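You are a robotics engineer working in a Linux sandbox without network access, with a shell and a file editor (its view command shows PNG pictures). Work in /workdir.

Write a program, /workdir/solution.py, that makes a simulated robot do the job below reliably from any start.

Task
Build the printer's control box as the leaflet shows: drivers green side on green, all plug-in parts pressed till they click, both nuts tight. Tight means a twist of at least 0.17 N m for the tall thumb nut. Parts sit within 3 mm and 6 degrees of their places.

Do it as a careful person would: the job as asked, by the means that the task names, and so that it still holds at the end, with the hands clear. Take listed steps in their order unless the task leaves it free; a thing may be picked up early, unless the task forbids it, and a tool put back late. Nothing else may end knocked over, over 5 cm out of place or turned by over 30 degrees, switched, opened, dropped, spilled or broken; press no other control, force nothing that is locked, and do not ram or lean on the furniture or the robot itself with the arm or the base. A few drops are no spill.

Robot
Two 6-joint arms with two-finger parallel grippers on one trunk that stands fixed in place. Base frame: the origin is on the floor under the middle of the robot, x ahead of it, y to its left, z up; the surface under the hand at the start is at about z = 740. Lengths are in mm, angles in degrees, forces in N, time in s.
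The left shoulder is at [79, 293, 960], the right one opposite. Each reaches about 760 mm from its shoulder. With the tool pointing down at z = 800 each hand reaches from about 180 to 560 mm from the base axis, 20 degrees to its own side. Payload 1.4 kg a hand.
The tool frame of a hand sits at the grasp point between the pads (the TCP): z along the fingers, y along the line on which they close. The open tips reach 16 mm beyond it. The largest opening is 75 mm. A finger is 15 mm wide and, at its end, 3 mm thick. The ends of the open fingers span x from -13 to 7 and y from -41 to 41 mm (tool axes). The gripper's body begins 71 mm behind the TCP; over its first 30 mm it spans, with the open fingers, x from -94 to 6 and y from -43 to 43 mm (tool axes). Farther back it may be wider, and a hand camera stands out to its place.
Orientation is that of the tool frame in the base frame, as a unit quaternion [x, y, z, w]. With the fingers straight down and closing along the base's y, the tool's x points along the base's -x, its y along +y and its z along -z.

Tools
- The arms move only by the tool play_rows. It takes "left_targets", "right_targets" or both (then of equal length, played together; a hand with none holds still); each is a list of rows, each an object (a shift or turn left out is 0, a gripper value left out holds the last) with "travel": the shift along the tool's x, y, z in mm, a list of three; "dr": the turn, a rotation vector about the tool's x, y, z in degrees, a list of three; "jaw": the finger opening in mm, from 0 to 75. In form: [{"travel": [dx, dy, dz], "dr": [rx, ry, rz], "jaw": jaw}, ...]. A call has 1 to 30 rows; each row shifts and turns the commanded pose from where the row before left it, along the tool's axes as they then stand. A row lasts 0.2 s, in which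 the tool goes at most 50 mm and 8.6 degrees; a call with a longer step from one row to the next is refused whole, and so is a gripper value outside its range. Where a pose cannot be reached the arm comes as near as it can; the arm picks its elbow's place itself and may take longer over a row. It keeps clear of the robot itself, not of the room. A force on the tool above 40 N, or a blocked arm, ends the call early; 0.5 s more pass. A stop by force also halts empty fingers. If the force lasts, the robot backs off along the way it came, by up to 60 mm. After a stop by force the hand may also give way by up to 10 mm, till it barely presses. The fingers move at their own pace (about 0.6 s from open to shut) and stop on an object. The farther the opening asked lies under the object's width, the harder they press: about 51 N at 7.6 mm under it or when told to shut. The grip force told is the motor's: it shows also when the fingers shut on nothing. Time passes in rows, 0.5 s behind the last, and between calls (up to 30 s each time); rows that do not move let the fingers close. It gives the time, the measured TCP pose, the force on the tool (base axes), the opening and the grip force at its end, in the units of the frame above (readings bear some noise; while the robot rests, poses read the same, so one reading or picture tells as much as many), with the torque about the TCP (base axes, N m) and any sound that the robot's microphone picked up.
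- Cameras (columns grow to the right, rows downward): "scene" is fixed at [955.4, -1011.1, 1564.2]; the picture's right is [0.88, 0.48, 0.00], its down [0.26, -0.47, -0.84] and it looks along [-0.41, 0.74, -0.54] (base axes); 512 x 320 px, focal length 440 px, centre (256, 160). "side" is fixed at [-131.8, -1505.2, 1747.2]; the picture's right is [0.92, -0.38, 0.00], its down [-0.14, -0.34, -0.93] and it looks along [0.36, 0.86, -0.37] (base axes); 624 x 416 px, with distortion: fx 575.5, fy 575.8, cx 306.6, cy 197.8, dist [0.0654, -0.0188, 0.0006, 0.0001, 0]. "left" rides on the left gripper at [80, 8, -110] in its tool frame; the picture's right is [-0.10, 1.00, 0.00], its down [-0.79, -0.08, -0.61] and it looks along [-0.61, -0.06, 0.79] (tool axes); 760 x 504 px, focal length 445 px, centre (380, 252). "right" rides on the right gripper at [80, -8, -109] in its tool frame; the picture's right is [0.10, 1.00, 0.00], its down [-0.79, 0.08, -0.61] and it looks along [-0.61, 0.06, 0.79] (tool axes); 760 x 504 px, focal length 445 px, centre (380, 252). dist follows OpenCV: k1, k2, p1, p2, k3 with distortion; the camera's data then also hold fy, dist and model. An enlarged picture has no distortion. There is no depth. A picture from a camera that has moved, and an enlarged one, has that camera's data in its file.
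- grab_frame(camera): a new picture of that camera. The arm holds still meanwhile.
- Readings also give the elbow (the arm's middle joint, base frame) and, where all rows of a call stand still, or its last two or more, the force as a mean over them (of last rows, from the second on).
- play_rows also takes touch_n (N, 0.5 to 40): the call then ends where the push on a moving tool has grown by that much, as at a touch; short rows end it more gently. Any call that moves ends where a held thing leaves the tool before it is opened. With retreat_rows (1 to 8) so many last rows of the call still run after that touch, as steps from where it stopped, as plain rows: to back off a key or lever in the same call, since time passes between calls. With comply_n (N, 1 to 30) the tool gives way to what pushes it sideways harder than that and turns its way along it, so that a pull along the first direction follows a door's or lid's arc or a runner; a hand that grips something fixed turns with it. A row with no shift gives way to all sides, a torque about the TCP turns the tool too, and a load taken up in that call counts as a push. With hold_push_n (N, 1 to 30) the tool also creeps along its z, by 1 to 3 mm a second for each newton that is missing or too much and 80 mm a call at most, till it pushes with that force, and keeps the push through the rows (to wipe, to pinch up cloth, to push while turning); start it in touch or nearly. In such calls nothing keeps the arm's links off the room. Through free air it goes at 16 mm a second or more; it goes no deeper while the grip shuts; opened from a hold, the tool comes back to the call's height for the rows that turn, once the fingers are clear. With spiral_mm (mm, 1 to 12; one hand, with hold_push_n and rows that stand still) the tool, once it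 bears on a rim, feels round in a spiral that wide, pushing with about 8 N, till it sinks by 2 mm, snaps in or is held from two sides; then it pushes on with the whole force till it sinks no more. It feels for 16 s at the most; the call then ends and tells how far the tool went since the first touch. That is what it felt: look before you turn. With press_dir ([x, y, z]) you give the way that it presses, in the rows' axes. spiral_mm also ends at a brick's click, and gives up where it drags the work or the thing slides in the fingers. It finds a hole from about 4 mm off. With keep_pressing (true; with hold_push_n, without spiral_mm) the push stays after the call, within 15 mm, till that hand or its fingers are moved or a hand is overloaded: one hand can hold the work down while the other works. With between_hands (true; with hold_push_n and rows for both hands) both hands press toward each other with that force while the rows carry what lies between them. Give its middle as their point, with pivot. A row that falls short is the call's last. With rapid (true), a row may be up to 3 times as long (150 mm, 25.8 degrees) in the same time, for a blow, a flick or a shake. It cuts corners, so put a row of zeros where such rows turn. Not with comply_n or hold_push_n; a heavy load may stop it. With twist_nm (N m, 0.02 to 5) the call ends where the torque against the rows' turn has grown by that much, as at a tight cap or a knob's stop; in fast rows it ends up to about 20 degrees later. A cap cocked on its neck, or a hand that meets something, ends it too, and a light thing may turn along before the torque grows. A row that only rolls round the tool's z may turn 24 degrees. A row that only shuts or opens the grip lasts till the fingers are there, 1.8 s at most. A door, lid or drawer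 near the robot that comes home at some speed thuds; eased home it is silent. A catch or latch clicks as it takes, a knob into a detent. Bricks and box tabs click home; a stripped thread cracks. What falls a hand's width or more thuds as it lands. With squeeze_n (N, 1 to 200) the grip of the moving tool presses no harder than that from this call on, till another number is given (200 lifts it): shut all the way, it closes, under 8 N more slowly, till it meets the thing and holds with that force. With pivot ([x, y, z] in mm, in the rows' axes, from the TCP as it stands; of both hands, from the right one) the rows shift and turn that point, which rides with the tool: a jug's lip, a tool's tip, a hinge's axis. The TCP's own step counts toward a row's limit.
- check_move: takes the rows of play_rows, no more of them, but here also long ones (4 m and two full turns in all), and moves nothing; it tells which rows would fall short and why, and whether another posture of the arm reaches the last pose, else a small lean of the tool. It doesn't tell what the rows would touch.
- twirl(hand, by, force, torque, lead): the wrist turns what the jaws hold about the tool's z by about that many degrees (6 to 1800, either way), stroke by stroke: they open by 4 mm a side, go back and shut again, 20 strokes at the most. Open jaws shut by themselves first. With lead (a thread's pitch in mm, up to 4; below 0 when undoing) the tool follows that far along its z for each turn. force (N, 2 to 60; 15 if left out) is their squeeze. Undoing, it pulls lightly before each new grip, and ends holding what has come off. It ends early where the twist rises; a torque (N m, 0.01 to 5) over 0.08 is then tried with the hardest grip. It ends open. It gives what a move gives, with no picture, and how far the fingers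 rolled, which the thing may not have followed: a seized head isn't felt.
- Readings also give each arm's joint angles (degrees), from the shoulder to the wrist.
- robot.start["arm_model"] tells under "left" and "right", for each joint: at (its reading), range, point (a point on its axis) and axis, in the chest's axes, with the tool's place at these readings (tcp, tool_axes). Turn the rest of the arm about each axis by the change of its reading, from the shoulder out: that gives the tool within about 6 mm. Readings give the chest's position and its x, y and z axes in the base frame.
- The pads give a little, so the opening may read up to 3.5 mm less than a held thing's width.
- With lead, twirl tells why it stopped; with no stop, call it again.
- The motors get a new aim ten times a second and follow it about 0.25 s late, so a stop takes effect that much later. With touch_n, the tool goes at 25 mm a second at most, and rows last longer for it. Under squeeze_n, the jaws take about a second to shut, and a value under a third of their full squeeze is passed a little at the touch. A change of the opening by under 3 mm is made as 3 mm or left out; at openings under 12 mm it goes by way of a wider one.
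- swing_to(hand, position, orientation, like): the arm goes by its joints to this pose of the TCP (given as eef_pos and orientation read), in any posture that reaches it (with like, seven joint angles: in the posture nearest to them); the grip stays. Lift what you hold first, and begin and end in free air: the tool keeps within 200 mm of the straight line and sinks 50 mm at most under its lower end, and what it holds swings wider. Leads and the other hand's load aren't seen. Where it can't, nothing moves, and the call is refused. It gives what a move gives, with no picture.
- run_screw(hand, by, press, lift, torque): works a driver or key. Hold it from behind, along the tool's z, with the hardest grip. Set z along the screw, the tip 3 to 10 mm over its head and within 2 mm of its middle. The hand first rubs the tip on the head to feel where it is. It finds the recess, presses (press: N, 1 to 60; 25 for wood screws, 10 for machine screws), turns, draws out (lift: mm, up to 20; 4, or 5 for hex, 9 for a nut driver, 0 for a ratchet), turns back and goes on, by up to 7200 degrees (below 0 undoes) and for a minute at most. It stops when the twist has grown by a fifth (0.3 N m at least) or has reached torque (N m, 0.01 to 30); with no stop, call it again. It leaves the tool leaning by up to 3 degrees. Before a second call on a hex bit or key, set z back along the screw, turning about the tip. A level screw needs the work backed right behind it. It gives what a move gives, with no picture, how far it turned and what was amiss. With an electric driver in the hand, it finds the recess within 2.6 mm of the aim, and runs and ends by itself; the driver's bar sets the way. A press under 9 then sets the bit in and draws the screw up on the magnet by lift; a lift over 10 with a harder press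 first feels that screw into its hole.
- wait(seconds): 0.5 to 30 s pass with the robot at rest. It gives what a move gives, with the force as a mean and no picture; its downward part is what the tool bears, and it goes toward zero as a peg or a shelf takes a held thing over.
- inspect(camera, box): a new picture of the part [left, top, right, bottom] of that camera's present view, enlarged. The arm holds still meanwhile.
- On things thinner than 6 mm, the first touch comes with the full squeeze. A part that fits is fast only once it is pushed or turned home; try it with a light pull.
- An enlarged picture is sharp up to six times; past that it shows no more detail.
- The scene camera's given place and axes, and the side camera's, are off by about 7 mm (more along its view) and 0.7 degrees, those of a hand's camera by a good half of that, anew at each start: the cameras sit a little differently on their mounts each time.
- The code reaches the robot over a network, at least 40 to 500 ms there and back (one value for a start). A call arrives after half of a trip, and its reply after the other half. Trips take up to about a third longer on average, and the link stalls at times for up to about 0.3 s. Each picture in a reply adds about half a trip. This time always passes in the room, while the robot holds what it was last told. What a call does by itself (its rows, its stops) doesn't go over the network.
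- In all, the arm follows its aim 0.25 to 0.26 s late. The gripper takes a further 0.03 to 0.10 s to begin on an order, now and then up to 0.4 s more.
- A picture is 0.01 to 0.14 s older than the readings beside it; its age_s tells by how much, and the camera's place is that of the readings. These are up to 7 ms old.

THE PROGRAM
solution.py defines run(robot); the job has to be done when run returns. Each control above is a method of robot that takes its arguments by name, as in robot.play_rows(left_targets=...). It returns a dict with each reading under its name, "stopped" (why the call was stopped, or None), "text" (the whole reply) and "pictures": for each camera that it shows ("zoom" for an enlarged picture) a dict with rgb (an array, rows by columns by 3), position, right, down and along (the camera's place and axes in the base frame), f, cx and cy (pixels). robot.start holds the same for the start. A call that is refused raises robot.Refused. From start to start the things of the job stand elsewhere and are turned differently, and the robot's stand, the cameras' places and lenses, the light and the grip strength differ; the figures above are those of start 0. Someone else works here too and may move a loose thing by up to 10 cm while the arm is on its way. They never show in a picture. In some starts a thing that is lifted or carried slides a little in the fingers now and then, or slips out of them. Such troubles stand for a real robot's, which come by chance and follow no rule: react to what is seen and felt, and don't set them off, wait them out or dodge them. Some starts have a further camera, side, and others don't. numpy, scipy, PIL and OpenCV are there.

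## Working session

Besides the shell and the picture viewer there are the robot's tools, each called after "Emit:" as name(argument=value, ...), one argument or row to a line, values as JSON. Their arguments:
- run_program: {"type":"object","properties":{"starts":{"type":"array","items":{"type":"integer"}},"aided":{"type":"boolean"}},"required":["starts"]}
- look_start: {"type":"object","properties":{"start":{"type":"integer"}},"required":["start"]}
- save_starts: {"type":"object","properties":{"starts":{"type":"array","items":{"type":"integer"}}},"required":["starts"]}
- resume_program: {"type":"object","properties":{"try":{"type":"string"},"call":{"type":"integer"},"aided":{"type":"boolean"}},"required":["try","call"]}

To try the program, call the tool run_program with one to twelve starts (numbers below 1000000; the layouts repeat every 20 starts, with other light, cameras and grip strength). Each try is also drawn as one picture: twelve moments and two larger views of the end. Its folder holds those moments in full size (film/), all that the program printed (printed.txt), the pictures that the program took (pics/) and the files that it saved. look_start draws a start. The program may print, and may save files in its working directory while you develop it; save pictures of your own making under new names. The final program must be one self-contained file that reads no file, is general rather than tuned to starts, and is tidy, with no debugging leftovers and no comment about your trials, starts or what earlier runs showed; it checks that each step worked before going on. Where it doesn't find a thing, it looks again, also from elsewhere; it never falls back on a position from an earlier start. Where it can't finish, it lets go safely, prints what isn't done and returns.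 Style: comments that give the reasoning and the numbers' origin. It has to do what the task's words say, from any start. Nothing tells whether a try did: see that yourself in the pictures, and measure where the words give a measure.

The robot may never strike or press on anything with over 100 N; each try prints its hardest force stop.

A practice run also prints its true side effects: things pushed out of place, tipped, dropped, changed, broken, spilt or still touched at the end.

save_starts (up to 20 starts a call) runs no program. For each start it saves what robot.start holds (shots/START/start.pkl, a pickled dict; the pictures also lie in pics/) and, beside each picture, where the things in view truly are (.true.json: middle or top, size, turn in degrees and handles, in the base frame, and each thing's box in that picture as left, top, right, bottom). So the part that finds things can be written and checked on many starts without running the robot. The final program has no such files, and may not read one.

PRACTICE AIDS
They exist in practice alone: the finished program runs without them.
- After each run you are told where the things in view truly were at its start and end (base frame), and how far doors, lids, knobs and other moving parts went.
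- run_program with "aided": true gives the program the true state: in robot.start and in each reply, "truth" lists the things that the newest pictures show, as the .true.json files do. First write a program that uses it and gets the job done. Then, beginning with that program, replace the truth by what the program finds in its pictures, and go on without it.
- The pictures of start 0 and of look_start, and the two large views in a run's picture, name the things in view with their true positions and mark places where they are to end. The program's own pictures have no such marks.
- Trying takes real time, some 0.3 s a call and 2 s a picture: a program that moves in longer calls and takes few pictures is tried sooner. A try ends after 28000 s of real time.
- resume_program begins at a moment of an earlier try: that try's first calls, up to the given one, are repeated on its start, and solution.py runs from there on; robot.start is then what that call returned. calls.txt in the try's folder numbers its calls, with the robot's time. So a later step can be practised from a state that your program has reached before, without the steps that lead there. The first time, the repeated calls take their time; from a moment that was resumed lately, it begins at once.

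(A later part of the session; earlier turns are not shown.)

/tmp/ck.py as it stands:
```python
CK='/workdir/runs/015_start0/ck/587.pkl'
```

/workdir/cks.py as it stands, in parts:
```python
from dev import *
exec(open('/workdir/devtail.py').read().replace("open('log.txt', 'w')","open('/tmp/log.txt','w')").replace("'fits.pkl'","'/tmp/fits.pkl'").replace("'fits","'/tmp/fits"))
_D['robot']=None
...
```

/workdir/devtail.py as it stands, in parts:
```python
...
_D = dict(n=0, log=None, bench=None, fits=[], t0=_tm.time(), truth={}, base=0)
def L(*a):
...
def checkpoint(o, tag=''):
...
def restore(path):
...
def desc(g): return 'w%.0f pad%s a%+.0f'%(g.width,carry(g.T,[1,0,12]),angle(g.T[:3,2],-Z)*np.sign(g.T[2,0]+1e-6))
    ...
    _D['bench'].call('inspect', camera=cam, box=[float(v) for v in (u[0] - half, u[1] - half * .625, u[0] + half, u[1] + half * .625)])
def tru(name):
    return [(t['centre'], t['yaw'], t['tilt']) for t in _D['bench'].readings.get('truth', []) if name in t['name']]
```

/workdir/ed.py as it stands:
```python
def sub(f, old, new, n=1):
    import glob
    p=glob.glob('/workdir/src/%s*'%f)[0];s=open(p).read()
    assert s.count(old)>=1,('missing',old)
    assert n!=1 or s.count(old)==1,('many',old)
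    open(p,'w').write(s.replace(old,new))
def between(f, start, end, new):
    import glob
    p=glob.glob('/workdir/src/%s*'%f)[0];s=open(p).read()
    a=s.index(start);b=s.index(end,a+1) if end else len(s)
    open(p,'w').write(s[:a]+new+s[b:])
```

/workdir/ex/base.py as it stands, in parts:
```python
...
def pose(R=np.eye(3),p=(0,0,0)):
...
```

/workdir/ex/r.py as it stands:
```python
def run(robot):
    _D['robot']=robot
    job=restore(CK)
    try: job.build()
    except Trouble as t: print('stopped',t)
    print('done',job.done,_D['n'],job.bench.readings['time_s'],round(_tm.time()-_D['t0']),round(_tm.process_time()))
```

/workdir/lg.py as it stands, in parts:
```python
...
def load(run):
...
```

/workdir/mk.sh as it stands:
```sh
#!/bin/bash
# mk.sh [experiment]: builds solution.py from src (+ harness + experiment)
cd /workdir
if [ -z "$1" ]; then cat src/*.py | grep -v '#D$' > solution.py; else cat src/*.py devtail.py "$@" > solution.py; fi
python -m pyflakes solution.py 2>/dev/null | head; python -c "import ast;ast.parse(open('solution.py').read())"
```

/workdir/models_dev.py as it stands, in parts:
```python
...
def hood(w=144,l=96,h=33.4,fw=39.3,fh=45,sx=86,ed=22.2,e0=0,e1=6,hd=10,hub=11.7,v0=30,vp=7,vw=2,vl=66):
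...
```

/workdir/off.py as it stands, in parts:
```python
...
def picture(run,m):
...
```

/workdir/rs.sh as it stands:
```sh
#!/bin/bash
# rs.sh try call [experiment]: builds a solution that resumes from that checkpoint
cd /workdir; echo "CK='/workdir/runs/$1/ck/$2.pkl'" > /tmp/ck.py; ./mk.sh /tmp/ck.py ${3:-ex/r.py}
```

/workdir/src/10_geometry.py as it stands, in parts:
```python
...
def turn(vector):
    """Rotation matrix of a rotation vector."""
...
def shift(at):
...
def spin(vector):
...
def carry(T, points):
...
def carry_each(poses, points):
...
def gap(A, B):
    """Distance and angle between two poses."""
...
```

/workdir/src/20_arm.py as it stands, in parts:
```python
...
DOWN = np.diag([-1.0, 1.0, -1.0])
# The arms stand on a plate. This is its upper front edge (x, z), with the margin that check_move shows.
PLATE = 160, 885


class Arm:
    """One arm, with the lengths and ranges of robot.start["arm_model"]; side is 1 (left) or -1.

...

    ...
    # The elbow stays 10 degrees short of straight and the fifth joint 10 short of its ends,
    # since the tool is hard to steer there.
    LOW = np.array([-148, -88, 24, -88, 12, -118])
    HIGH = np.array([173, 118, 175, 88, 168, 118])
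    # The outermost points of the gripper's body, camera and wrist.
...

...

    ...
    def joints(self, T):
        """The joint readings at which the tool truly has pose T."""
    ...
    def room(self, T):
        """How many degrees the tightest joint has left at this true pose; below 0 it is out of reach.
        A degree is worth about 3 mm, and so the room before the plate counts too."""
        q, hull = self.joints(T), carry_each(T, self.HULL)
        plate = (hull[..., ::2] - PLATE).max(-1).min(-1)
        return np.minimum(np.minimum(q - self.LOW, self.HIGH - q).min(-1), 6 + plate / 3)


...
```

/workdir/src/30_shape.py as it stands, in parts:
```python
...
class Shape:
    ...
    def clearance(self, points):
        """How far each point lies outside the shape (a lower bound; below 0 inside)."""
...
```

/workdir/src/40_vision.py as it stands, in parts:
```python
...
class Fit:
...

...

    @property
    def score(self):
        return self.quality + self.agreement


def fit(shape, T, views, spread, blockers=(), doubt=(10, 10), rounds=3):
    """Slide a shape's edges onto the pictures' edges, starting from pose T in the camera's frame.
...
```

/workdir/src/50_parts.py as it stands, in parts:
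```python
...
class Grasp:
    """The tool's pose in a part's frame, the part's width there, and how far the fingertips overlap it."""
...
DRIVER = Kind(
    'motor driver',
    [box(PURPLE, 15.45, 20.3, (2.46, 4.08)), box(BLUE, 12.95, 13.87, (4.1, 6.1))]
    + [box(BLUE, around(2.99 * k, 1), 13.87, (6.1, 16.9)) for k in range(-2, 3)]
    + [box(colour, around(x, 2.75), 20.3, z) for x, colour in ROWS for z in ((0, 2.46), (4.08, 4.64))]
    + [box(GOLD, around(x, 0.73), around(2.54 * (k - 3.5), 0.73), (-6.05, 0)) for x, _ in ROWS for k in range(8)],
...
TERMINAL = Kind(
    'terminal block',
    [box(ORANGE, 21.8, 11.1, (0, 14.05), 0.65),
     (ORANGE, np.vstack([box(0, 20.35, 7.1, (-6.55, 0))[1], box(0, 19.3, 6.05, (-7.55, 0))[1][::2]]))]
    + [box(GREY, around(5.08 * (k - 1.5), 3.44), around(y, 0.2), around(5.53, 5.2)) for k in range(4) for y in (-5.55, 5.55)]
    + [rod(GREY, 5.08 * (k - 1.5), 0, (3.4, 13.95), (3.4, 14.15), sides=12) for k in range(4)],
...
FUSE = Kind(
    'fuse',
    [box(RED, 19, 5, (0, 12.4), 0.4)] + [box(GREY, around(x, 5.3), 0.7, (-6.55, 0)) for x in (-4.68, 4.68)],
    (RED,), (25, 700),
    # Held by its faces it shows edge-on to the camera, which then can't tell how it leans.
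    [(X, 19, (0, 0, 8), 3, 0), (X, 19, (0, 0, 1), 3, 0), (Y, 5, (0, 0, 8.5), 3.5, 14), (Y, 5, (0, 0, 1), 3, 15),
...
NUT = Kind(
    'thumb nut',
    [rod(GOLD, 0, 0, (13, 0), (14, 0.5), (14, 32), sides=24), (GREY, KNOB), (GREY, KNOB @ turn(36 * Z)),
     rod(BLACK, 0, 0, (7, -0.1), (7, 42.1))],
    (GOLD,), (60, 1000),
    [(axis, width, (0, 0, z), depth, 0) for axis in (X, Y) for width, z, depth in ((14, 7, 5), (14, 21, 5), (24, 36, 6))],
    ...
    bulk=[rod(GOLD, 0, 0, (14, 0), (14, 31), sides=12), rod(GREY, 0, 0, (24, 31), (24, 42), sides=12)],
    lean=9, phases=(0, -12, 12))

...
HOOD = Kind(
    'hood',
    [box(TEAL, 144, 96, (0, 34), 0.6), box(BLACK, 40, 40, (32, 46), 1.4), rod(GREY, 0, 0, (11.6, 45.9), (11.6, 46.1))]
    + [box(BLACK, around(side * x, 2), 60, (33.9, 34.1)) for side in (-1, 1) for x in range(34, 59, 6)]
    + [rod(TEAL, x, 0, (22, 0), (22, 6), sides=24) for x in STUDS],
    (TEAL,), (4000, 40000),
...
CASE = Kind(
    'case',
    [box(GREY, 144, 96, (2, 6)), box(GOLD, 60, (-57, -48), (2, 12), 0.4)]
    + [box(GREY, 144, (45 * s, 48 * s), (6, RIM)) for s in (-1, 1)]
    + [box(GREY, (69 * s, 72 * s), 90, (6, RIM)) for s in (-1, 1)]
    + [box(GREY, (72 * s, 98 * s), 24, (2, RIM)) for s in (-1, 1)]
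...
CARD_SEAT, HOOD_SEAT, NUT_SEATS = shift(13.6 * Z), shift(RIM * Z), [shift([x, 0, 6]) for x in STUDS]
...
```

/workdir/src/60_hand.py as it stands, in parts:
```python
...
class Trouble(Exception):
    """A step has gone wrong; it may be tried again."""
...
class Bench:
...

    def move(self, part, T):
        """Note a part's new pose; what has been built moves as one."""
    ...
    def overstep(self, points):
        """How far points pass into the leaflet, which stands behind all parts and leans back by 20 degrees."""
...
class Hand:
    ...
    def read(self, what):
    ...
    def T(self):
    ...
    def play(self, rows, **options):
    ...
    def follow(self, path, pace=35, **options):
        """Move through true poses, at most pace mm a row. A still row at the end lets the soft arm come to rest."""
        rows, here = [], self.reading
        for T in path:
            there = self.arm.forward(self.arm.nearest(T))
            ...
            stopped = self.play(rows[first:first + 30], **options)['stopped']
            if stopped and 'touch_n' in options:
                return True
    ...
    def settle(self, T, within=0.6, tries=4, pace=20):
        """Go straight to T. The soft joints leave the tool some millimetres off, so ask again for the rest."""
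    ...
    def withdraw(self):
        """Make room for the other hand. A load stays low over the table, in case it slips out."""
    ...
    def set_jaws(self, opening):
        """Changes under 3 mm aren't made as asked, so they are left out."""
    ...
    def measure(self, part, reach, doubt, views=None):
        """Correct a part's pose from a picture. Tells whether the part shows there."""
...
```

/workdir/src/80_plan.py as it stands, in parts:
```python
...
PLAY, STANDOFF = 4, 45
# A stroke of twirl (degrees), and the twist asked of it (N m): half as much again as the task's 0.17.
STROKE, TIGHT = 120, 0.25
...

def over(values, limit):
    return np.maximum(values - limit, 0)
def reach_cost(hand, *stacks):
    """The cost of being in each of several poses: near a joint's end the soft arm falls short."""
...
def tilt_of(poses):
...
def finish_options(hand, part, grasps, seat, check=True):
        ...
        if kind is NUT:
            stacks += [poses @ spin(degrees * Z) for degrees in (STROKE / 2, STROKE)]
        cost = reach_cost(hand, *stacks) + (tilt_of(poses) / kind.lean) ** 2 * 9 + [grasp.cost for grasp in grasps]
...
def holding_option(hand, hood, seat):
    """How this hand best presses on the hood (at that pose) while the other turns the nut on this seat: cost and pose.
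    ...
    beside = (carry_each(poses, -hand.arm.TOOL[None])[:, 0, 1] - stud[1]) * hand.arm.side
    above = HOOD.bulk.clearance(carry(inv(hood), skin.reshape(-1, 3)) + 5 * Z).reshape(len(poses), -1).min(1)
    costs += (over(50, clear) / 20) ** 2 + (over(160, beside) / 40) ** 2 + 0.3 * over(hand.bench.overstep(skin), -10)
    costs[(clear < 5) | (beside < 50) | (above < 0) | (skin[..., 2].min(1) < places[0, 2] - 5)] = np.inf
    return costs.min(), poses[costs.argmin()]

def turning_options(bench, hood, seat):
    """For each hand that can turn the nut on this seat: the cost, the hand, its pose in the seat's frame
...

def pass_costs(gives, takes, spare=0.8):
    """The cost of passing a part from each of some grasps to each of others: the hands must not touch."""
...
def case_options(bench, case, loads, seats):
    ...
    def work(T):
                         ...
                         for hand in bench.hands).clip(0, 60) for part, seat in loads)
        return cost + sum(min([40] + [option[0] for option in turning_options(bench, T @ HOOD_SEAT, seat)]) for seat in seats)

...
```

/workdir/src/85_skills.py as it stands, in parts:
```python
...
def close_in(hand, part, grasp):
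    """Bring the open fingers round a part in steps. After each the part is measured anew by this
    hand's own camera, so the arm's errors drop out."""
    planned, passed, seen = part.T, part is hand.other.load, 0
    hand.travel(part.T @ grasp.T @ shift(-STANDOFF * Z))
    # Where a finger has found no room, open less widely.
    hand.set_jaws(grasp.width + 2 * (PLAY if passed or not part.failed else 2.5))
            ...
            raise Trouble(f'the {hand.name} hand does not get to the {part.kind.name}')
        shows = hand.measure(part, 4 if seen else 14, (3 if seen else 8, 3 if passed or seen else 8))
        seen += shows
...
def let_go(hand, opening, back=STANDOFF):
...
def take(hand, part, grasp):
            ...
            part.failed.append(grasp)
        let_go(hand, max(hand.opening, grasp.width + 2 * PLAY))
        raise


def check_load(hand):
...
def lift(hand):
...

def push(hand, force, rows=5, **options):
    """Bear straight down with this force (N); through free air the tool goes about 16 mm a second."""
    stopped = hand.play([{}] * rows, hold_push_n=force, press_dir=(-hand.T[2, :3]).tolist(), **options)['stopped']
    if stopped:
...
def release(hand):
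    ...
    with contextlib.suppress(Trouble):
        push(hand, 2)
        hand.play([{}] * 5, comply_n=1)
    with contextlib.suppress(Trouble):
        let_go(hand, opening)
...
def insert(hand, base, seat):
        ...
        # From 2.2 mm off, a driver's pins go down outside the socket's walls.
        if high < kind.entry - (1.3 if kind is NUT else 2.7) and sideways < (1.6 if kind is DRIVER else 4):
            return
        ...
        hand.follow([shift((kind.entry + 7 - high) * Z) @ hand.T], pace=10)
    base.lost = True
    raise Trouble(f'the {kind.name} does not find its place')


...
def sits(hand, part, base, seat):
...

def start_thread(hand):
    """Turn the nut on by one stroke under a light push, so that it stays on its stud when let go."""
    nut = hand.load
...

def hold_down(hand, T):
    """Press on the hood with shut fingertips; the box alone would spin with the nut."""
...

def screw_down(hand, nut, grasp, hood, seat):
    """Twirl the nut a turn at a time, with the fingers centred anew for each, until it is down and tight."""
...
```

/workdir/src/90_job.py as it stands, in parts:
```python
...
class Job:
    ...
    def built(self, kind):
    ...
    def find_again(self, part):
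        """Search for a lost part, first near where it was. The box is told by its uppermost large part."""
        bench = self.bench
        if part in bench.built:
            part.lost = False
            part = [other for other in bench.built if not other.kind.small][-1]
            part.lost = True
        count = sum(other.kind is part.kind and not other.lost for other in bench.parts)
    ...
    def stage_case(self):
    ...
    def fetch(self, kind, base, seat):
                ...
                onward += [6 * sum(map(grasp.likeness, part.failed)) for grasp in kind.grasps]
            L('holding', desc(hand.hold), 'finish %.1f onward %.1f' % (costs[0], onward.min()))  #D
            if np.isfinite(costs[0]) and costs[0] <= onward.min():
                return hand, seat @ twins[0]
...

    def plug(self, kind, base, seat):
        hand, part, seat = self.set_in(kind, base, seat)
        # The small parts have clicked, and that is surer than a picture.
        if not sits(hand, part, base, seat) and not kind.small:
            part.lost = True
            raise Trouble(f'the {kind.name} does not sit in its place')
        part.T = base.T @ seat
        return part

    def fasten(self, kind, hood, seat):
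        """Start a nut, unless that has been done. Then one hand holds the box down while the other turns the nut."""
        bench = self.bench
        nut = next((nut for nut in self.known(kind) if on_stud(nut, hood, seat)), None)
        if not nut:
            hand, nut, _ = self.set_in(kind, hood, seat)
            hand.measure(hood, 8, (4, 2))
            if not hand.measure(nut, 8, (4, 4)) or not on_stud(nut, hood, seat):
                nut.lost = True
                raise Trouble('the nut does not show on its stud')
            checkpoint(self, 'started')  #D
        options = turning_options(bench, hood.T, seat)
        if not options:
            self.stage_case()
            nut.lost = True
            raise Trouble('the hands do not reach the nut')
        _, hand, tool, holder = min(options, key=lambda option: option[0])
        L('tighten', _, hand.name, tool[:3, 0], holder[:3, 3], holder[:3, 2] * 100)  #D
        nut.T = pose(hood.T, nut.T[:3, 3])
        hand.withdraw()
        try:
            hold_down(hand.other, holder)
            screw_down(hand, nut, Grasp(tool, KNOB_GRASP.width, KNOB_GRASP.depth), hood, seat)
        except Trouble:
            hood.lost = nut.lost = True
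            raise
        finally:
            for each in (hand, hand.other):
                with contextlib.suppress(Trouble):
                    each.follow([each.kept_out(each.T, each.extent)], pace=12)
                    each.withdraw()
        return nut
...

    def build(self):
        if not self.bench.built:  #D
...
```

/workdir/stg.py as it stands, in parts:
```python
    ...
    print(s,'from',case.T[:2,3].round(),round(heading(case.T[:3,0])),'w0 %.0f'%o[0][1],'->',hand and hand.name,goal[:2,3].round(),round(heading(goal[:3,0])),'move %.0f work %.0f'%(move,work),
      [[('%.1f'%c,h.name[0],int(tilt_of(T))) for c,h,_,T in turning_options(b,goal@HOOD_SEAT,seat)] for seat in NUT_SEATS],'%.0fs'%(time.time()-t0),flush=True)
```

View /workdir/runs/019_start7/film.png

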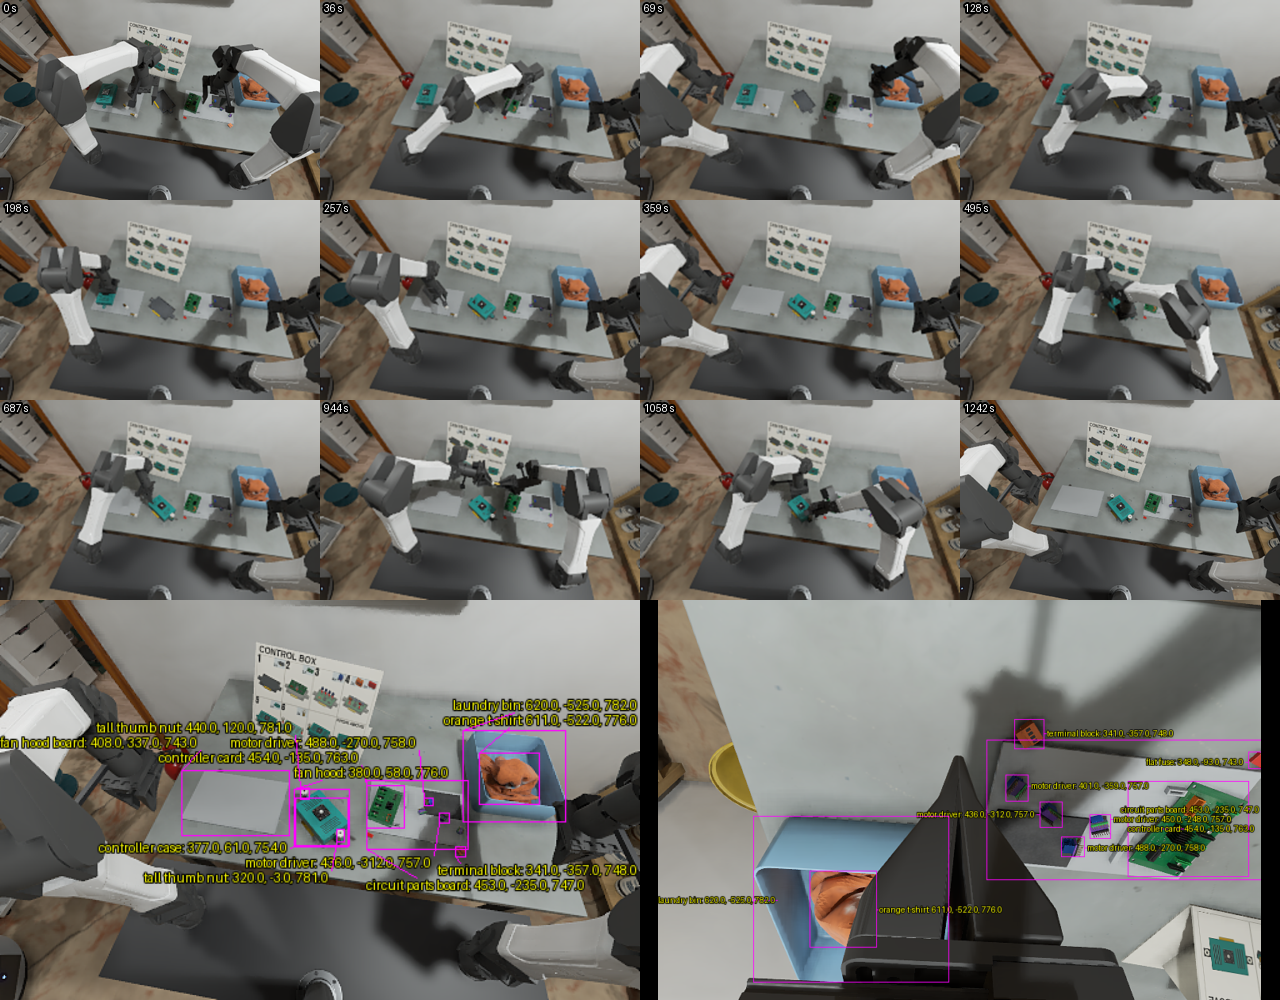

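```bash
cd /workdir; grep -n 'touch_n\|STROKE\|KNOB' src/*.py | cut -c1-120; grep -h 'peck.*driver' runs/01[3-5]*/log.txt | awk '{print $NF}' | tr '\n' ' '
cat > /tmp/e.py <<'EOF'
from ed import *
# mast
sub('20', """PLATE = 160, 885
""", """PLATE = 160, 885
# Between them rises a mast; the hands and wrists keep this far from the base's axis.
MAST = 150
""")
sub('20', """    # since the tool is hard to steer there.
    LOW = np.array([-148, -88, 24, -88, 12, -118])
    HIGH = np.array([173, 118, 175, 88, 168, 118])""", """    # since the tool is hard to steer there. The first joint keeps the arm ahead of the mast.
    LOW = np.array([-85, -88, 24, -88, 12, -118])
    HIGH = np.array([78, 118, 175, 88, 168, 118])""")
sub('20', """        A degree is worth about 3 mm, and so the room before the plate counts too.\"\"\"
        q, hull = self.joints(T), carry_each(T, self.HULL)
        plate = (hull[..., ::2] - PLATE).max(-1).min(-1)
        return np.minimum(np.minimum(q - self.LOW, self.HIGH - q).min(-1), 6 + plate / 3)""", """        A degree is worth about 3 mm, and so the room before the plate and the mast counts too.\"\"\"
        q, hull = self.joints(T), carry_each(T, self.HULL)
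        stand = np.minimum((hull[..., ::2] - PLATE).max(-1), norm(hull[..., :2], axis=-1) - MAST).min(-1)
        return np.minimum(np.minimum(q - self.LOW, self.HIGH - q).min(-1), 6 + stand / 3)""")

sub('50', "    lean=9, phases=(0, -12, 12))", "    phases=(0, -12, 12))")

sub('60', '''    def move(self, part, T):''', '''    @property
    def top(self):
        """The box is told by its uppermost large part."""
        return [part for part in self.built if not part.kind.small][-1]

    def move(self, part, T):''')
sub('60', '''A still row at the end lets the soft arm come to rest."""''', '''A still row at the end lets the soft arm come to rest.

        Tells whether a twist that was asked for has ended the move."""''')
sub('60', "if stopped and 'touch_n' in options:", "if stopped and 'twist_nm' in options and ('twist' in stopped or 'torque' in stopped):")

between('80', "# A stroke of twirl", "def over(", '''# A nut is started on its thread by this many degrees before it is let go.
FIRST_TURN = 60


''')
sub('80', "stacks += [poses @ spin(degrees * Z) for degrees in (STROKE / 2, STROKE)]", "stacks += [seat @ spin(-share * FIRST_TURN * Z) @ inv(seat) @ poses for share in (0.5, 1)]")
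sub('80', """    above = HOOD.bulk.clearance(carry(inv(hood), skin.reshape(-1, 3)) + 5 * Z).reshape(len(poses), -1).min(1)
""", "")
sub('80', "(above < 0) | (skin[..., 2].min(1) < places[0, 2] - 5)]", "(carry(inv(hood), skin)[..., 2].min(1) < 34 - 6)]")
between('80', "def turning_options", "def pass_costs", '''def turning_option(hand, hood, seat):
    """How this hand best turns the nut on this seat: cost, its pose in the hood's frame as a stroke begins,
    and the stroke's degrees. Far out it has to lean, and to make do with short strokes.

    The pads are 40 mm over the seat: on the knob from the first turn to the last, with their tips
    5 mm over the hood's top.
    """
    options = []
    for lean in (0, 12, 24):
        grasps = np.array([seat @ pose(turn(-yaw * Z) @ DOWN @ turn(-lean * Y), 40 * Z) @ shift([1, 0, -9])
                           for yaw in range(0, 360, 10)])
        poses = hood @ grasps
        costs = (reach_cost(hand, poses, poses @ shift(-STANDOFF * Z))
                 + 0.1 * over(hand.bench.overstep(carry_each(poses, Arm.HULL)), -10))
        for stroke in (60, 100, 140):
            total = np.max([np.roll(costs, -k) for k in range(stroke // 10 + 1)], axis=0) + (lean / 12) ** 2 + 140 / stroke
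            options.append((total.min(), grasps[total.argmin()], stroke))
    return min(options, key=lambda option: option[0])


def fastening_plan(bench, hood, seat):
    """The best way to tighten the nut on this seat: cost, turning hand, its grasp, stroke, and the other's pose."""
    plans = [(np.inf, None, None, None, None)]
    for hand in bench.hands:
        cost, grasp, stroke = turning_option(hand, hood, seat)
        if np.isfinite(cost):
            more, holder = holding_option(hand.other, hood, seat)
            plans.append((cost + more, hand, grasp, stroke, holder))
    return min(plans, key=lambda plan: plan[0])


''')
sub('80', "sum(min([40] + [option[0] for option in turning_options(bench, T @ HOOD_SEAT, seat)]) for seat in seats)", "sum(min(40, fastening_plan(bench, T @ HOOD_SEAT, seat)[0]) for seat in seats)")

sub('85', """    planned, passed, seen = part.T, part is hand.other.load, 0
""", """    planned, passed, seen = part.T, part is hand.other.load, 0
    mark = hand.bench.top if part in hand.bench.built else part
""")
sub('85', "shows = hand.measure(part, 4 if seen else 14", "shows = hand.measure(mark, 4 if seen else 14")
sub('85', """        let_go(hand, max(hand.opening, grasp.width + 2 * PLAY))
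        raise
""", """        let_go(hand, max(hand.opening, grasp.width + 2 * PLAY))
        raise
    part.failed = []
""")
sub('85', """    base.lost = True
    raise Trouble(f'the {kind.name} does not find its place')""", """    base.lost = True
    part.failed += [hand.hold] * bool(seen)
    raise Trouble(f'the {kind.name} does not find its place')""")
sub('85', "(1.3 if kind is NUT else 2.7)", "(1.3 if kind in (NUT, FUSE) else 2.7)")
sub('85', """        push(hand, 2)
        raise Trouble(f'the {hand.load.kind.name} does not click')""", """        push(hand, 2)
        hand.load.failed.append(hand.hold)
        raise Trouble(f'the {hand.load.kind.name} does not click')""")
between('85', "def start_thread", "def hold_down", '''def wind(hand, stud, degrees, **options):
    """Carry the hand round a stud (a pose, with z along it), clockwise from above."""
    steps = np.linspace(0, degrees, int(abs(degrees) / 7.5) + 2)[1:]
    return hand.follow([stud @ spin(-step * Z) @ inv(stud) @ hand.T for step in steps], **options)


''')
between('85', "def screw_down", None, '''# The twist asked for (N m) is half as much again as the task's 0.17, since it is only reckoned from the motors.
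TIGHT = 0.25


def screw_down(hand, nut, hood, seat, grasp, stroke):
    """Turn the nut stroke by stroke until two strokes running end at the twist asked for.

    The fingers go by the hood, which shows far better than the nut between them. The nut is down after
    6 turns; 10 leave room for slip.
    """
    opening, stops = 40, 0
    close_in(hand, hood, Grasp(grasp, opening - 2 * PLAY, 6))
    for _ in range(10 * 360 // stroke):
        hand.set_jaws(0)
        if abs(hand.opening - 23) > 4:
            hand.set_jaws(opening)
            hand.bench.built.remove(nut)
            nut.lost = True
            raise Trouble('the nut is not on its stud')
        start = hand.T
        stops = stops + 1 if wind(hand, hood.T @ seat, stroke, twist_nm=TIGHT) else 0
        L('stroke', stops, '%.0f' % gap(start, hand.T)[1], 'w', hand.opening, 'at', (inv(hood.T @ seat) @ hand.T)[:3, 3], 'F', np.array(hand.read('contact_force')), 'Tq', np.array(hand.read('ft_torque')) * 100, tru('nut', nut), tru('case'))  #D
        hand.set_jaws(opening)
        if stops == 2:
            return
        wind(hand, hood.T @ seat, -gap(start, hand.T)[1])
        if not hand.measure(hood, 8, (4, 2)):
            hood.lost = True
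            raise Trouble('the box has moved')
        hand.settle(hood.T @ grasp, 1.2, tries=2)
    raise Trouble('the nut does not come tight')
''')

sub('90', """        \"\"\"Search for a lost part, first near where it was. The box is told by its uppermost large part.\"\"\"
        bench = self.bench
        if part in bench.built:
            part.lost = False
            part = [other for other in bench.built if not other.kind.small][-1]
            part.lost = True""", """        \"\"\"Search for a lost part, first near where it was.\"\"\"
        bench = self.bench
        if part in bench.built:
            part.lost, part = False, bench.top
            part.lost = True""")
sub('90', """            L('holding', desc(hand.hold), 'finish %.1f onward %.1f' % (costs[0], onward.min()))  #D
            if np.isfinite(costs[0]) and costs[0] <= onward.min():""", """            L('holding', desc(hand.hold), 'finish %.1f onward %.1f' % (costs[0], onward.min()))  #D
            if costs[0] + 12 * sum(map(hand.hold.likeness, part.failed)) <= min(onward.min(), 45):""")
between('90', "    def plug(self", "    def build", '''    def plug(self, kind, base, seat):
        hand, part, seat = self.set_in(kind, base, seat)
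        # The small parts have clicked, and that is surer than a picture.
        if not sits(hand, part, base, seat) and not kind.small:
            part.lost = True
            raise Trouble(f'the {kind.name} does not sit in its place')
        part.T = base.T @ seat
        self.bench.built.append(part)

    def fasten(self, kind, hood, seat):
        """Start a nut, unless that has been done. Then one hand holds the box down while the other turns the nut."""
        bench = self.bench
        if bench.built[-1].kind is not kind or gap(bench.built[-1].T, hood.T @ seat)[0] > 20:
            _, nut, _ = self.set_in(kind, hood, seat)
            nut.T = hood.T @ seat @ shift(6 * Z)
            bench.built.append(nut)
            checkpoint(self, 'started')  #D
        nut, (cost, hand, grasp, stroke, holder) = bench.built[-1], fastening_plan(bench, hood.T, seat)
        if not np.isfinite(cost):
            self.stage_case()
            raise Trouble('the hands do not reach the nut')
        L('tighten', cost, hand.name, stroke, tilt_of(grasp), holder[:3, 3], holder[:3, 2] * 100)  #D
        hand.withdraw()
        try:
            hold_down(hand.other, holder)
            screw_down(hand, nut, hood, seat, grasp, stroke)
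            nut.T = hood.T @ seat
            extra(hand, nut, hood, seat, grasp, stroke)  #D
        finally:
            for each in (hand, hand.other):
                with contextlib.suppress(Trouble):
                    lift(each)
                    each.withdraw()

    def install(self, kind, base_kind, seat):
        """One step of the leaflet. Should the box have been moved, it may first have to be pulled back."""
        if not any(hand.load for hand in self.bench.hands) and max(gap(self.staged, self.built(CASE).T)) > 30:
            self.stage_case()
        (self.fasten if kind is NUT else self.plug)(kind, self.built(base_kind), seat)

''')
s=open('devtail.py').read()
s=s[:s.index('def tru(name)')]+'''def tru(name, near=None):
    ts = [t for t in _D['bench'].readings.get('truth', []) if name in t['name'] and (near is None or norm(near.middle - t['centre']) < 40)]
    return ' '.join('<%d %d %d y%d t%d>' % (*t['centre'], t['yaw'], t['tilt']) for t in ts)
def extra(*a): pass
'''
open('devtail.py','w').write(s)
EOF
python /tmp/e.py
cat > ex/r2.py <<'EOF'
def extra(hand, nut, hood, seat, grasp, stroke):
    for tw in (0.1, 0.17, 0.25, 0.35, 0.5, 0.7, 1.0):
        hand.settle(hood.T @ grasp, 1.2, tries=2)
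        hand.set_jaws(0); start = hand.T; stud = hood.T @ seat
        st = hand.follow([stud @ spin(-a * Z) @ inv(stud) @ hand.T for a in np.arange(2, 57, 2)], twist_nm=tw)
        hand.play([{}] * 3)
        L('extra', tw, st, '%.1f' % gap(start, hand.T)[1], 'F', np.array(hand.read('contact_force')), 'Tq', np.array(hand.read('ft_torque')) * 100, tru('nut', nut), tru('case'), hand.bench.heard)
        hand.set_jaws(40)
        L('   then', 'Tq', np.array(hand.read('ft_torque')) * 100, tru('nut', nut), tru('case'))
    raise KeyboardInterrupt
STEPS = STEPS[-3:]; WANTED.pop(DRIVER); WANTED.pop(FUSE); WANTED.pop(TERMINAL)
Job.TRIES = 2
def run(robot):
    _D['robot']=robot
    job=restore(CK); b=job.bench
    b.built.append(min((p for p in b.parts if p.kind is NUT), key=lambda p: gap(p.T, b.top.T)[0]))
    try: job.build()
    except KeyboardInterrupt: pass
    except Trouble as t: print('stopped',t)
    print('done',job.done,_D['n'],job.bench.readings['time_s'],round(_tm.time()-_D['t0']),round(_tm.process_time()))
EOF
sed -i "s/\[\[('%.1f'%c,h.name\[0\],int(tilt_of(T))) for c,h,_,T in turning_options(b,goal@HOOD_SEAT,seat)\] for seat in NUT_SEATS\]/[('%.1f'%c,h.name[0],int(tilt_of(g_)),st,int(tilt_of(T))) for c,h,g_,st,T in [fastening_plan(b,goal@HOOD_SEAT,seat) for seat in NUT_SEATS]]/" stg.py
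export OMP_NUM_THREADS=1; (python stg.py 0 2 4 5 8 > /tmp/s1.txt 2>&1 &  python stg.py 10 12 13 18 19 > /tmp/s2.txt 2>&1; wait); cat /tmp/s1.txt /tmp/s2.txt; ./rs.sh 019_start7 219 ex/r2.py
```

```text
src/50_parts.py:152:KNOB = np.array([turn((lobe + a) * Z) @ [11.5 + 0.5 * np.cos(np.radians(10 * a)) - bevel, 0, z]
src/50_parts.py:156:    [rod(GOLD, 0, 0, (13, 0), (14, 0.5), (14, 32), sides=24), (GREY, KNOB), (GREY, KNOB @ turn(36 * 
src/60_hand.py:148:            if stopped and 'touch_n' in options:
src/80_plan.py:11:STROKE, TIGHT = 120, 0.25
src/80_plan.py:13:KNOB_GRASP = Grasp(pose(DOWN, (31 + TIP) * Z), 24, 6)
src/80_plan.py:77:            stacks += [poses @ spin(degrees * Z) for degrees in (STROKE / 2, STROKE)]
src/80_plan.py:114:        costs, twins = finish_options(hand, Part(NUT, None), [KNOB_GRASP], hood @ seat, False)
src/80_plan.py:117:            options.append((costs[0] + cost, hand, twins[0] @ KNOB_GRASP.T @ spin(STROKE * Z), T))
src/85_skills.py:230:    hand.follow([nut.T @ spin(-degrees * Z) @ hand.hold.T for degrees in np.linspace(0, STROKE, 17)
src/90_job.py:222:            screw_down(hand, nut, Grasp(tool, KNOB_GRASP.width, KNOB_GRASP.depth), hood, seat)
1.43 1.55 1.49 0.51 0.55 1.30 0 from [564.  50.] -90 w0 54 -> left [390.  50.] -105 move 3 work 5 [('2.4', 'l', 0, 140, 27), ('2.3', 'r', 0, 140, 27)] 9s
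2 from [455. 154.] -168 w0 27 -> left [390. 154.] 102 move 7 work 8 [('3.4', 'r', 11, 140, 27), ('2.4', 'l', 0, 140, 27)] 7s
4 from [596. 153.] 88 w0 177 -> left [390. 153.] -122 move 8 work 24 [('2.3', 'l', 0, 140, 27), ('3.4', 'r', 11, 140, 27)] 8s
5 from [575. 150.] -162 w0 207 -> right [390. 150.] -87 move 7 work 18 [('2.2', 'l', 0, 140, 27), ('3.3', 'r', 11, 140, 27)] 8s
8 from [462. 162.] 36 w0 131 -> left [390. 162.] -84 move 6 work 9 [('2.4', 'l', 0, 140, 27), ('3.3', 'r', 11, 140, 27)] 7s
10 from [614. 100.] -90 w0 72 -> left [390. 100.] 30 move 10 work 11 [('2.3', 'r', 0, 140, 27), ('2.7', 'l', 0, 140, 27)] 9s
12 from [367.  41.] 140 w0 9 -> None [367.  41.] 140 move 0 work 9 [('3.3', 'r', 11, 140, 27), ('2.8', 'l', 0, 140, 27)] 4s
13 from [389. 105.] 33 w0 8 -> None [389. 105.] 33 move 0 work 8 [('2.2', 'r', 0, 140, 27), ('3.5', 'l', 11, 140, 27)] 3s
18 from [564. 200.] -90 w0 71 -> left [390. 200.] 45 move 7 work 19 [('3.7', 'r', 12, 100, 27), ('2.8', 'l', 0, 140, 27)] 5s
19 from [448. 151.] 9 w0 18 -> left [390. 151.] 54 move 4 work 8 [('3.3', 'r', 12, 140, 27), ('2.5', 'l', 0, 140, 27)] 6s
```

```bash
cd /workdir; python - <<'EOF'
from ed import *
sub('90', """            start_thread(hand)
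""", """            wind(hand, part.T, FIRST_TURN, hold_push_n=3, press_dir=hand.downward)
""")
sub('85', "def push(hand, force, rows=5, **options):", "def push(hand, force, rows=5, **options):")
sub('85', "press_dir=(-hand.T[2, :3]).tolist()", "press_dir=hand.downward")
sub('60', '''    @property
    def opening(self):''', '''    @property
    def downward(self):
        return (-self.T[2, :3]).tolist()

    @property
    def opening(self):''')
EOF
./rs.sh 019_start7 219 ex/r2.py
```

```text
(no output)
```

Emit:
resume_program(
  try="019_start7",
  call=219,
  aided=true,
)

```text
start 7: the program ran to its end; ended at 729 s after 212 calls; force stops 0; side effects: none; picture: runs/020_start7/film.png
truly, at the start (base frame, mm): controller case middle [442.0, 55.0, 754.0], turned -139.0 degrees; controller card middle [454.0, -135.0, 763.0], turned -15.0 degrees; fan hood middle [430.0, 415.0, 768.0], turned 4.0 degrees; motor driver middle [436.0, -312.0, 757.0], turned -33.0 degrees; motor driver middle [488.0, -270.0, 758.0], turned -87.0 degrees; motor driver middle [450.0, -248.0, 757.0], turned 24.0 degrees; motor driver middle [401.0, -359.0, 757.0], turned -114.0 degrees; flat fuse middle [348.0, -93.0, 743.0], turned 69.0 degrees; terminal block middle [341.0, -357.0, 748.0], turned -140.0 degrees; tall thumb nut middle [316.0, 211.0, 756.0], turned 15.0 degrees; tall thumb nut middle [365.0, 275.0, 756.0], turned 110.0 degrees; circuit parts board middle [453.0, -235.0, 747.0], turned -92.0 degrees; fan hood board middle [408.0, 337.0, 743.0], turned -91.0 degrees
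truly, at the end (base frame, mm): controller case middle [353.0, 59.0, 754.0], turned -148.0 degrees; controller card middle [454.0, -135.0, 763.0], turned -15.0 degrees; fan hood middle [355.0, 55.0, 777.0], turned 32.0 degrees; motor driver middle [436.0, -312.0, 757.0], turned -33.0 degrees; motor driver middle [488.0, -270.0, 758.0], turned -87.0 degrees; motor driver middle [450.0, -248.0, 757.0], turned 24.0 degrees; motor driver middle [401.0, -359.0, 757.0], turned -114.0 degrees; flat fuse middle [348.0, -93.0, 743.0], turned 69.0 degrees; terminal block middle [341.0, -357.0, 748.0], turned -140.0 degrees; tall thumb nut middle [316.0, 211.0, 756.0], turned 15.0 degrees; tall thumb nut middle [282.0, 10.0, 781.0], turned 124.0 degrees; fan hood board middle [408.0, 337.0, 743.0], turned -91.0 degrees; circuit parts board middle [453.0, -235.0, 747.0], turned -92.0 degrees; orange t-shirt middle [611.0, -522.0, 776.0], its own corners (two of the hem, then the upper outer ends) [[615.0, -601.0, 745.0], [607.0, -529.0, 745.0], [709.0, -473.0, 745.0], [534.0, -577.0, 745.0]], the middle of its top edge [633.0, -438.0, 749.0], 21% lying open; laundry bin middle [620.0, -525.0, 782.0], turned 0.0 degrees
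Trouble: the right hand was stopped: stopped in row 24 (right hand): the held thing left the tool; the commanded pose is now the measured one
Trouble: the right hand was stopped: stopped in row 17 (right hand): the held thing left the tool; the commanded pose is now the measured one
stopped gave up after 2 tries
done 1 431 728.9 2638 27
```

```bash
cd /workdir; grep -E 'stroke|extra|then|TROUBLE|tighten' runs/020_start7/log.txt | sed 's/array//g; s/  */ /g; s/\[ /[/g' | cut -c1-170; grep 'twist' runs/020_start7/log.txt | tail -8 | sed 's/  */ /g' | cut -c1-300
```

```text
 219 353 tighten 2.3216505415908117 right 140 0.0 [402.5 120.7 802.7] [-32.1 -34.2 -88.3]
 243 396 stroke 0 139 w 21.8 at [-1.4 2.2 47.9] F [1.4 -0.4 -0.2] Tq [12. -1. 6.] <340 -17 786 y-97 t0> <386 56 754 y-126 t0>
 249 409 stroke 0 139 w 22.4 at [-2.1 3.8 49.4] F [1. -0.2 1.9] Tq [-1. 6. 3.] <336 -16 786 y124 t0> <384 56 754 y-127 t0>
 256 423 stroke 0 140 w 22.0 at [-0. -1.8 49.9] F [1.9 0.8 2. ] Tq [-5. 5. -3.] <336 -16 785 y-15 t0> <384 56 754 y-127 t0>
 262 436 stroke 0 139 w 22.0 at [-1.7 1.2 48. ] F [0. 0.2 0.4] Tq [19. -1. 2.] <333 -15 785 y-155 t0> <382 55 755 y-128 t0>
 268 450 stroke 0 140 w 22.4 at [-2.5 2.4 48.3] F [0.6 1.5 1.6] Tq [-26. 2. 2.] <329 -14 785 y65 t0> <380 55 754 y-129 t0>
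 275 464 stroke 0 140 w 21.8 at [-1. -1.2 49.7] F [1. 1.2 1.9] Tq [-21. 3. 5.] <329 -14 784 y-74 t0> <380 55 754 y-129 t0>
 280 476 stroke 0 139 w 22.4 at [-2. 2.1 48.9] F [-0.1 1. -1.2] Tq [6. 7. 3.] <325 -13 784 y147 t0> <378 55 755 y-130 t0>
 286 489 stroke 0 140 w 22.0 at [-1.5 2.3 49.2] F [0.8 1. 0.1] Tq [2. 8. 3.] <321 -11 784 y9 t0> <376 55 754 y-132 t0>
 293 504 stroke 0 140 w 22.0 at [-0.6 -0.5 48.3] F [-0.2 0.2 -0.7] Tq [34. -11. -1.] <320 -11 783 y-132 t0> <375 55 755 y-133 t0>
 299 517 stroke 0 139 w 22.4 at [-0.8 -0.7 50.1] F [2.3 1.2 1.3] Tq [-18. -3. 1.] <320 -11 783 y89 t0> <375 55 754 y-133 t0>
 305 530 stroke 0 139 w 22.0 at [-1.4 1.7 48.5] F [-0.5 -0.9 -0.2] Tq [26. -3. 2.] <317 -10 782 y-49 t0> <373 55 755 y-134 t0>
 312 544 stroke 0 140 w 22.2 at [-1.2 -0.1 50.4] F [1. 2.4 0.5] Tq [-18. 6. 6.] <316 -10 782 y169 t0> <373 55 754 y-134 t0>
 318 557 stroke 0 139 w 22.4 at [-1.6 1.9 49.1] F [-0.2 1.8 0. ] Tq [-4. -14. 1.] <314 -9 782 y31 t0> <371 55 754 y-135 t0>
 325 571 stroke 0 140 w 21.8 at [-1.6 0.1 48.3] F [0.6 0.2 1.3] Tq [12. -13. 5.] <314 -9 781 y-108 t0> <371 55 754 y-135 t0>
 331 583 stroke 1 102 w 22.4 at [-2.1 0.5 48.2] F [-1. 0.9 2. ] Tq [-26. -4. -6.] <313 -9 781 y149 t0> <370 55 754 y-135 t0>
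 338 592 stroke 2 3 w 22.0 at [0.5 -1.2 50.9] F [-0.8 1.9 3.9] Tq [2. 10. -13.] <312 -9 781 y148 t0> <370 55 754 y-135 t0>
 343 598 extra 0.1 True 0.7 F [0.3 1.2 0.7] Tq [0. 3. 1.] <312 -9 781 y148 t0> <370 55 754 y-135 t0> 
 344 599 then Tq [1. 0. -2.] <312 -9 781 y148 t0> <370 55 754 y-135 t0>
 347 602 extra 0.17 True 1.3 F [0.6 1.5 2.2] Tq [5. -3. -4.] <312 -9 781 y148 t0> <370 55 754 y-135 t0> 
 348 603 then Tq [0. 2. -2.] <312 -9 781 y148 t0> <370 55 754 y-135 t0>
 353 608 extra 0.25 True 2.2 F [0.4 1.5 2.2] Tq [-2. 1. -6.] <310 -8 781 y147 t0> <369 55 754 y-136 t0> 
 354 609 then Tq [2. 4. -2.] <310 -8 781 y147 t0> <369 55 754 y-136 t0>
 359 615 extra 0.35 True 4.6 F [-1.8 0.1 2.1] Tq [11. -11. 1.] <309 -8 781 y146 t0> <369 55 754 y-136 t0> 
 360 616 then Tq [0. -1. 2.] <309 -8 781 y146 t0> <369 55 754 y-136 t0>
 365 625 extra 0.5 True 19.3 F [-0.9 1.1 0.4] Tq [12. -24. 4.] <304 -4 781 y134 t0> <366 56 754 y-138 t0> 
 366 626 then Tq [-3. -1. -1.] <304 -4 781 y134 t0> <366 56 754 y-138 t0>
 375 648 TROUBLE the right hand was stopped: stopped in row 24 (right hand): the held thing left the tool; the commanded pose is now the measured one
 375 648 tighten 2.95762187604313 right 140 8.537736462515939e-07 [394.2 117.2 803.4] [-32.1 -34.2 -88.3]
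 397 679 stroke 1 4 w 22.0 at [0.9 -1.3 48.6] F [0.7 1.4 2.9] Tq [2. 7. -23.] <296 1 781 y130 t0> <361 57 754 y-142 t0>
 403 685 stroke 2 5 w 22.0 at [-0.2 1.9 49.2] F [-0.3 0.5 2.5] Tq [3. 15. -23.] <292 4 781 y128 t0> <359 58 754 y-144 t0>
 408 690 extra 0.1 True 2.0 F [-0.1 0.8 3. ] Tq [13. 1. -9.] <290 4 781 y128 t0> <358 57 754 y-144 t0> 
 409 691 then Tq [-3. 2. -5.] <290 4 781 y128 t0> <358 57 754 y-144 t0>
 414 697 extra 0.17 True 2.8 F [-0.6 0.7 2.7] Tq [12. -4. -6.] <290 4 781 y129 t0> <357 57 754 y-144 t0> 
 415 698 then Tq [4. 1. -2.] <290 4 781 y129 t0> <357 57 754 y-144 t0>
 419 703 extra 0.25 True 5.5 F [-1.3 -0.9 -0.1] Tq [22. -23. 5.] <286 7 781 y127 t0> <355 58 755 y-146 t0> 
 420 704 then Tq [1. 1. -2.] <286 7 781 y127 t0> <355 58 754 y-146 t0>
 431 729 TROUBLE the right hand was stopped: stopped in row 17 (right hand): the held thing left the tool; the commanded pose is now the measured one
 364 624 . r 29 d [-1.3 2.5 -0.9] {'twist_nm': 0.5} at [310.4 -15. 807.8] F [-0.9 0.3 3.8] w 22.0 stopped in row 13 (right hand): the torque grew by the amount asked; the commanded pose is now the measured one stopped in row 13 (right hand): the torque grew by the amount asked; the commanded pose is
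 369 636 . r 29 d [-2.6 1.6 -1. ] {'twist_nm': 0.7} at [301.5 -29.2 812.3] F [-1. -0.3 -0.1] w 0.0 stopped in row 24 (right hand): the held thing left the tool; the commanded pose is now the measured one stopped in row 24 (right hand): the held thing left the tool; the commanded pose is now the meas
 397 679 . r 20 d [-0.9 5.3 -0.7] {'twist_nm': 0.25} at [301.4 -6.1 807.2] F [0.7 1.4 2.9] w 22.0 stopped in row 3 (right hand): the torque grew by the amount asked; the commanded pose is now the measured one stopped in row 3 (right hand): the torque grew by the amount asked; the commanded pose is n
 403 685 . r 20 d [-1.6 5.1 -0.8] {'twist_nm': 0.25} at [298.3 -4.3 808. ] F [-0.3 0.5 2.5] w 22.0 stopped in row 3 (right hand): the torque grew by the amount asked; the commanded pose is now the measured one stopped in row 3 (right hand): the torque grew by the amount asked; the commanded pose is 
 407 689 . r 29 d [-0.8 1.4 -1.2] {'twist_nm': 0.1} at [299.9 -5.8 806.7] F [0.8 2. 2.2] w 22.0 stopped in row 3 (right hand): the torque grew by the amount asked; the commanded pose is now the measured one stopped in row 3 (right hand): the torque grew by the amount asked; the commanded pose is now
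 413 696 . r 29 d [-0.7 0.9 -1.2] {'twist_nm': 0.17} at [299.6 -6.1 807.6] F [0. 0. 3.1] w 22.0 stopped in row 4 (right hand): the torque grew by the amount asked; the commanded pose is now the measured one stopped in row 4 (right hand): the torque grew by the amount asked; the commanded pose is now
 418 702 . r 29 d [-1.1 0.6 -1.2] {'twist_nm': 0.25} at [297.1 -4.5 807. ] F [-0.9 -1.7 0.7] w 22.0 stopped in row 5 (right hand): the torque grew by the amount asked; the commanded pose is now the measured one stopped in row 5 (right hand): the torque grew by the amount asked; the commanded pose is
 424 713 . r 29 d [-0.6 1.5 -1.1] {'twist_nm': 0.35} at [297.3 -15.9 812.3] F [-1.4 0. -0.2] w 0.0 stopped in row 17 (right hand): the held thing left the tool; the commanded pose is now the measured one stopped in row 17 (right hand): the held thing left the tool; the commanded pose is now the meas
```

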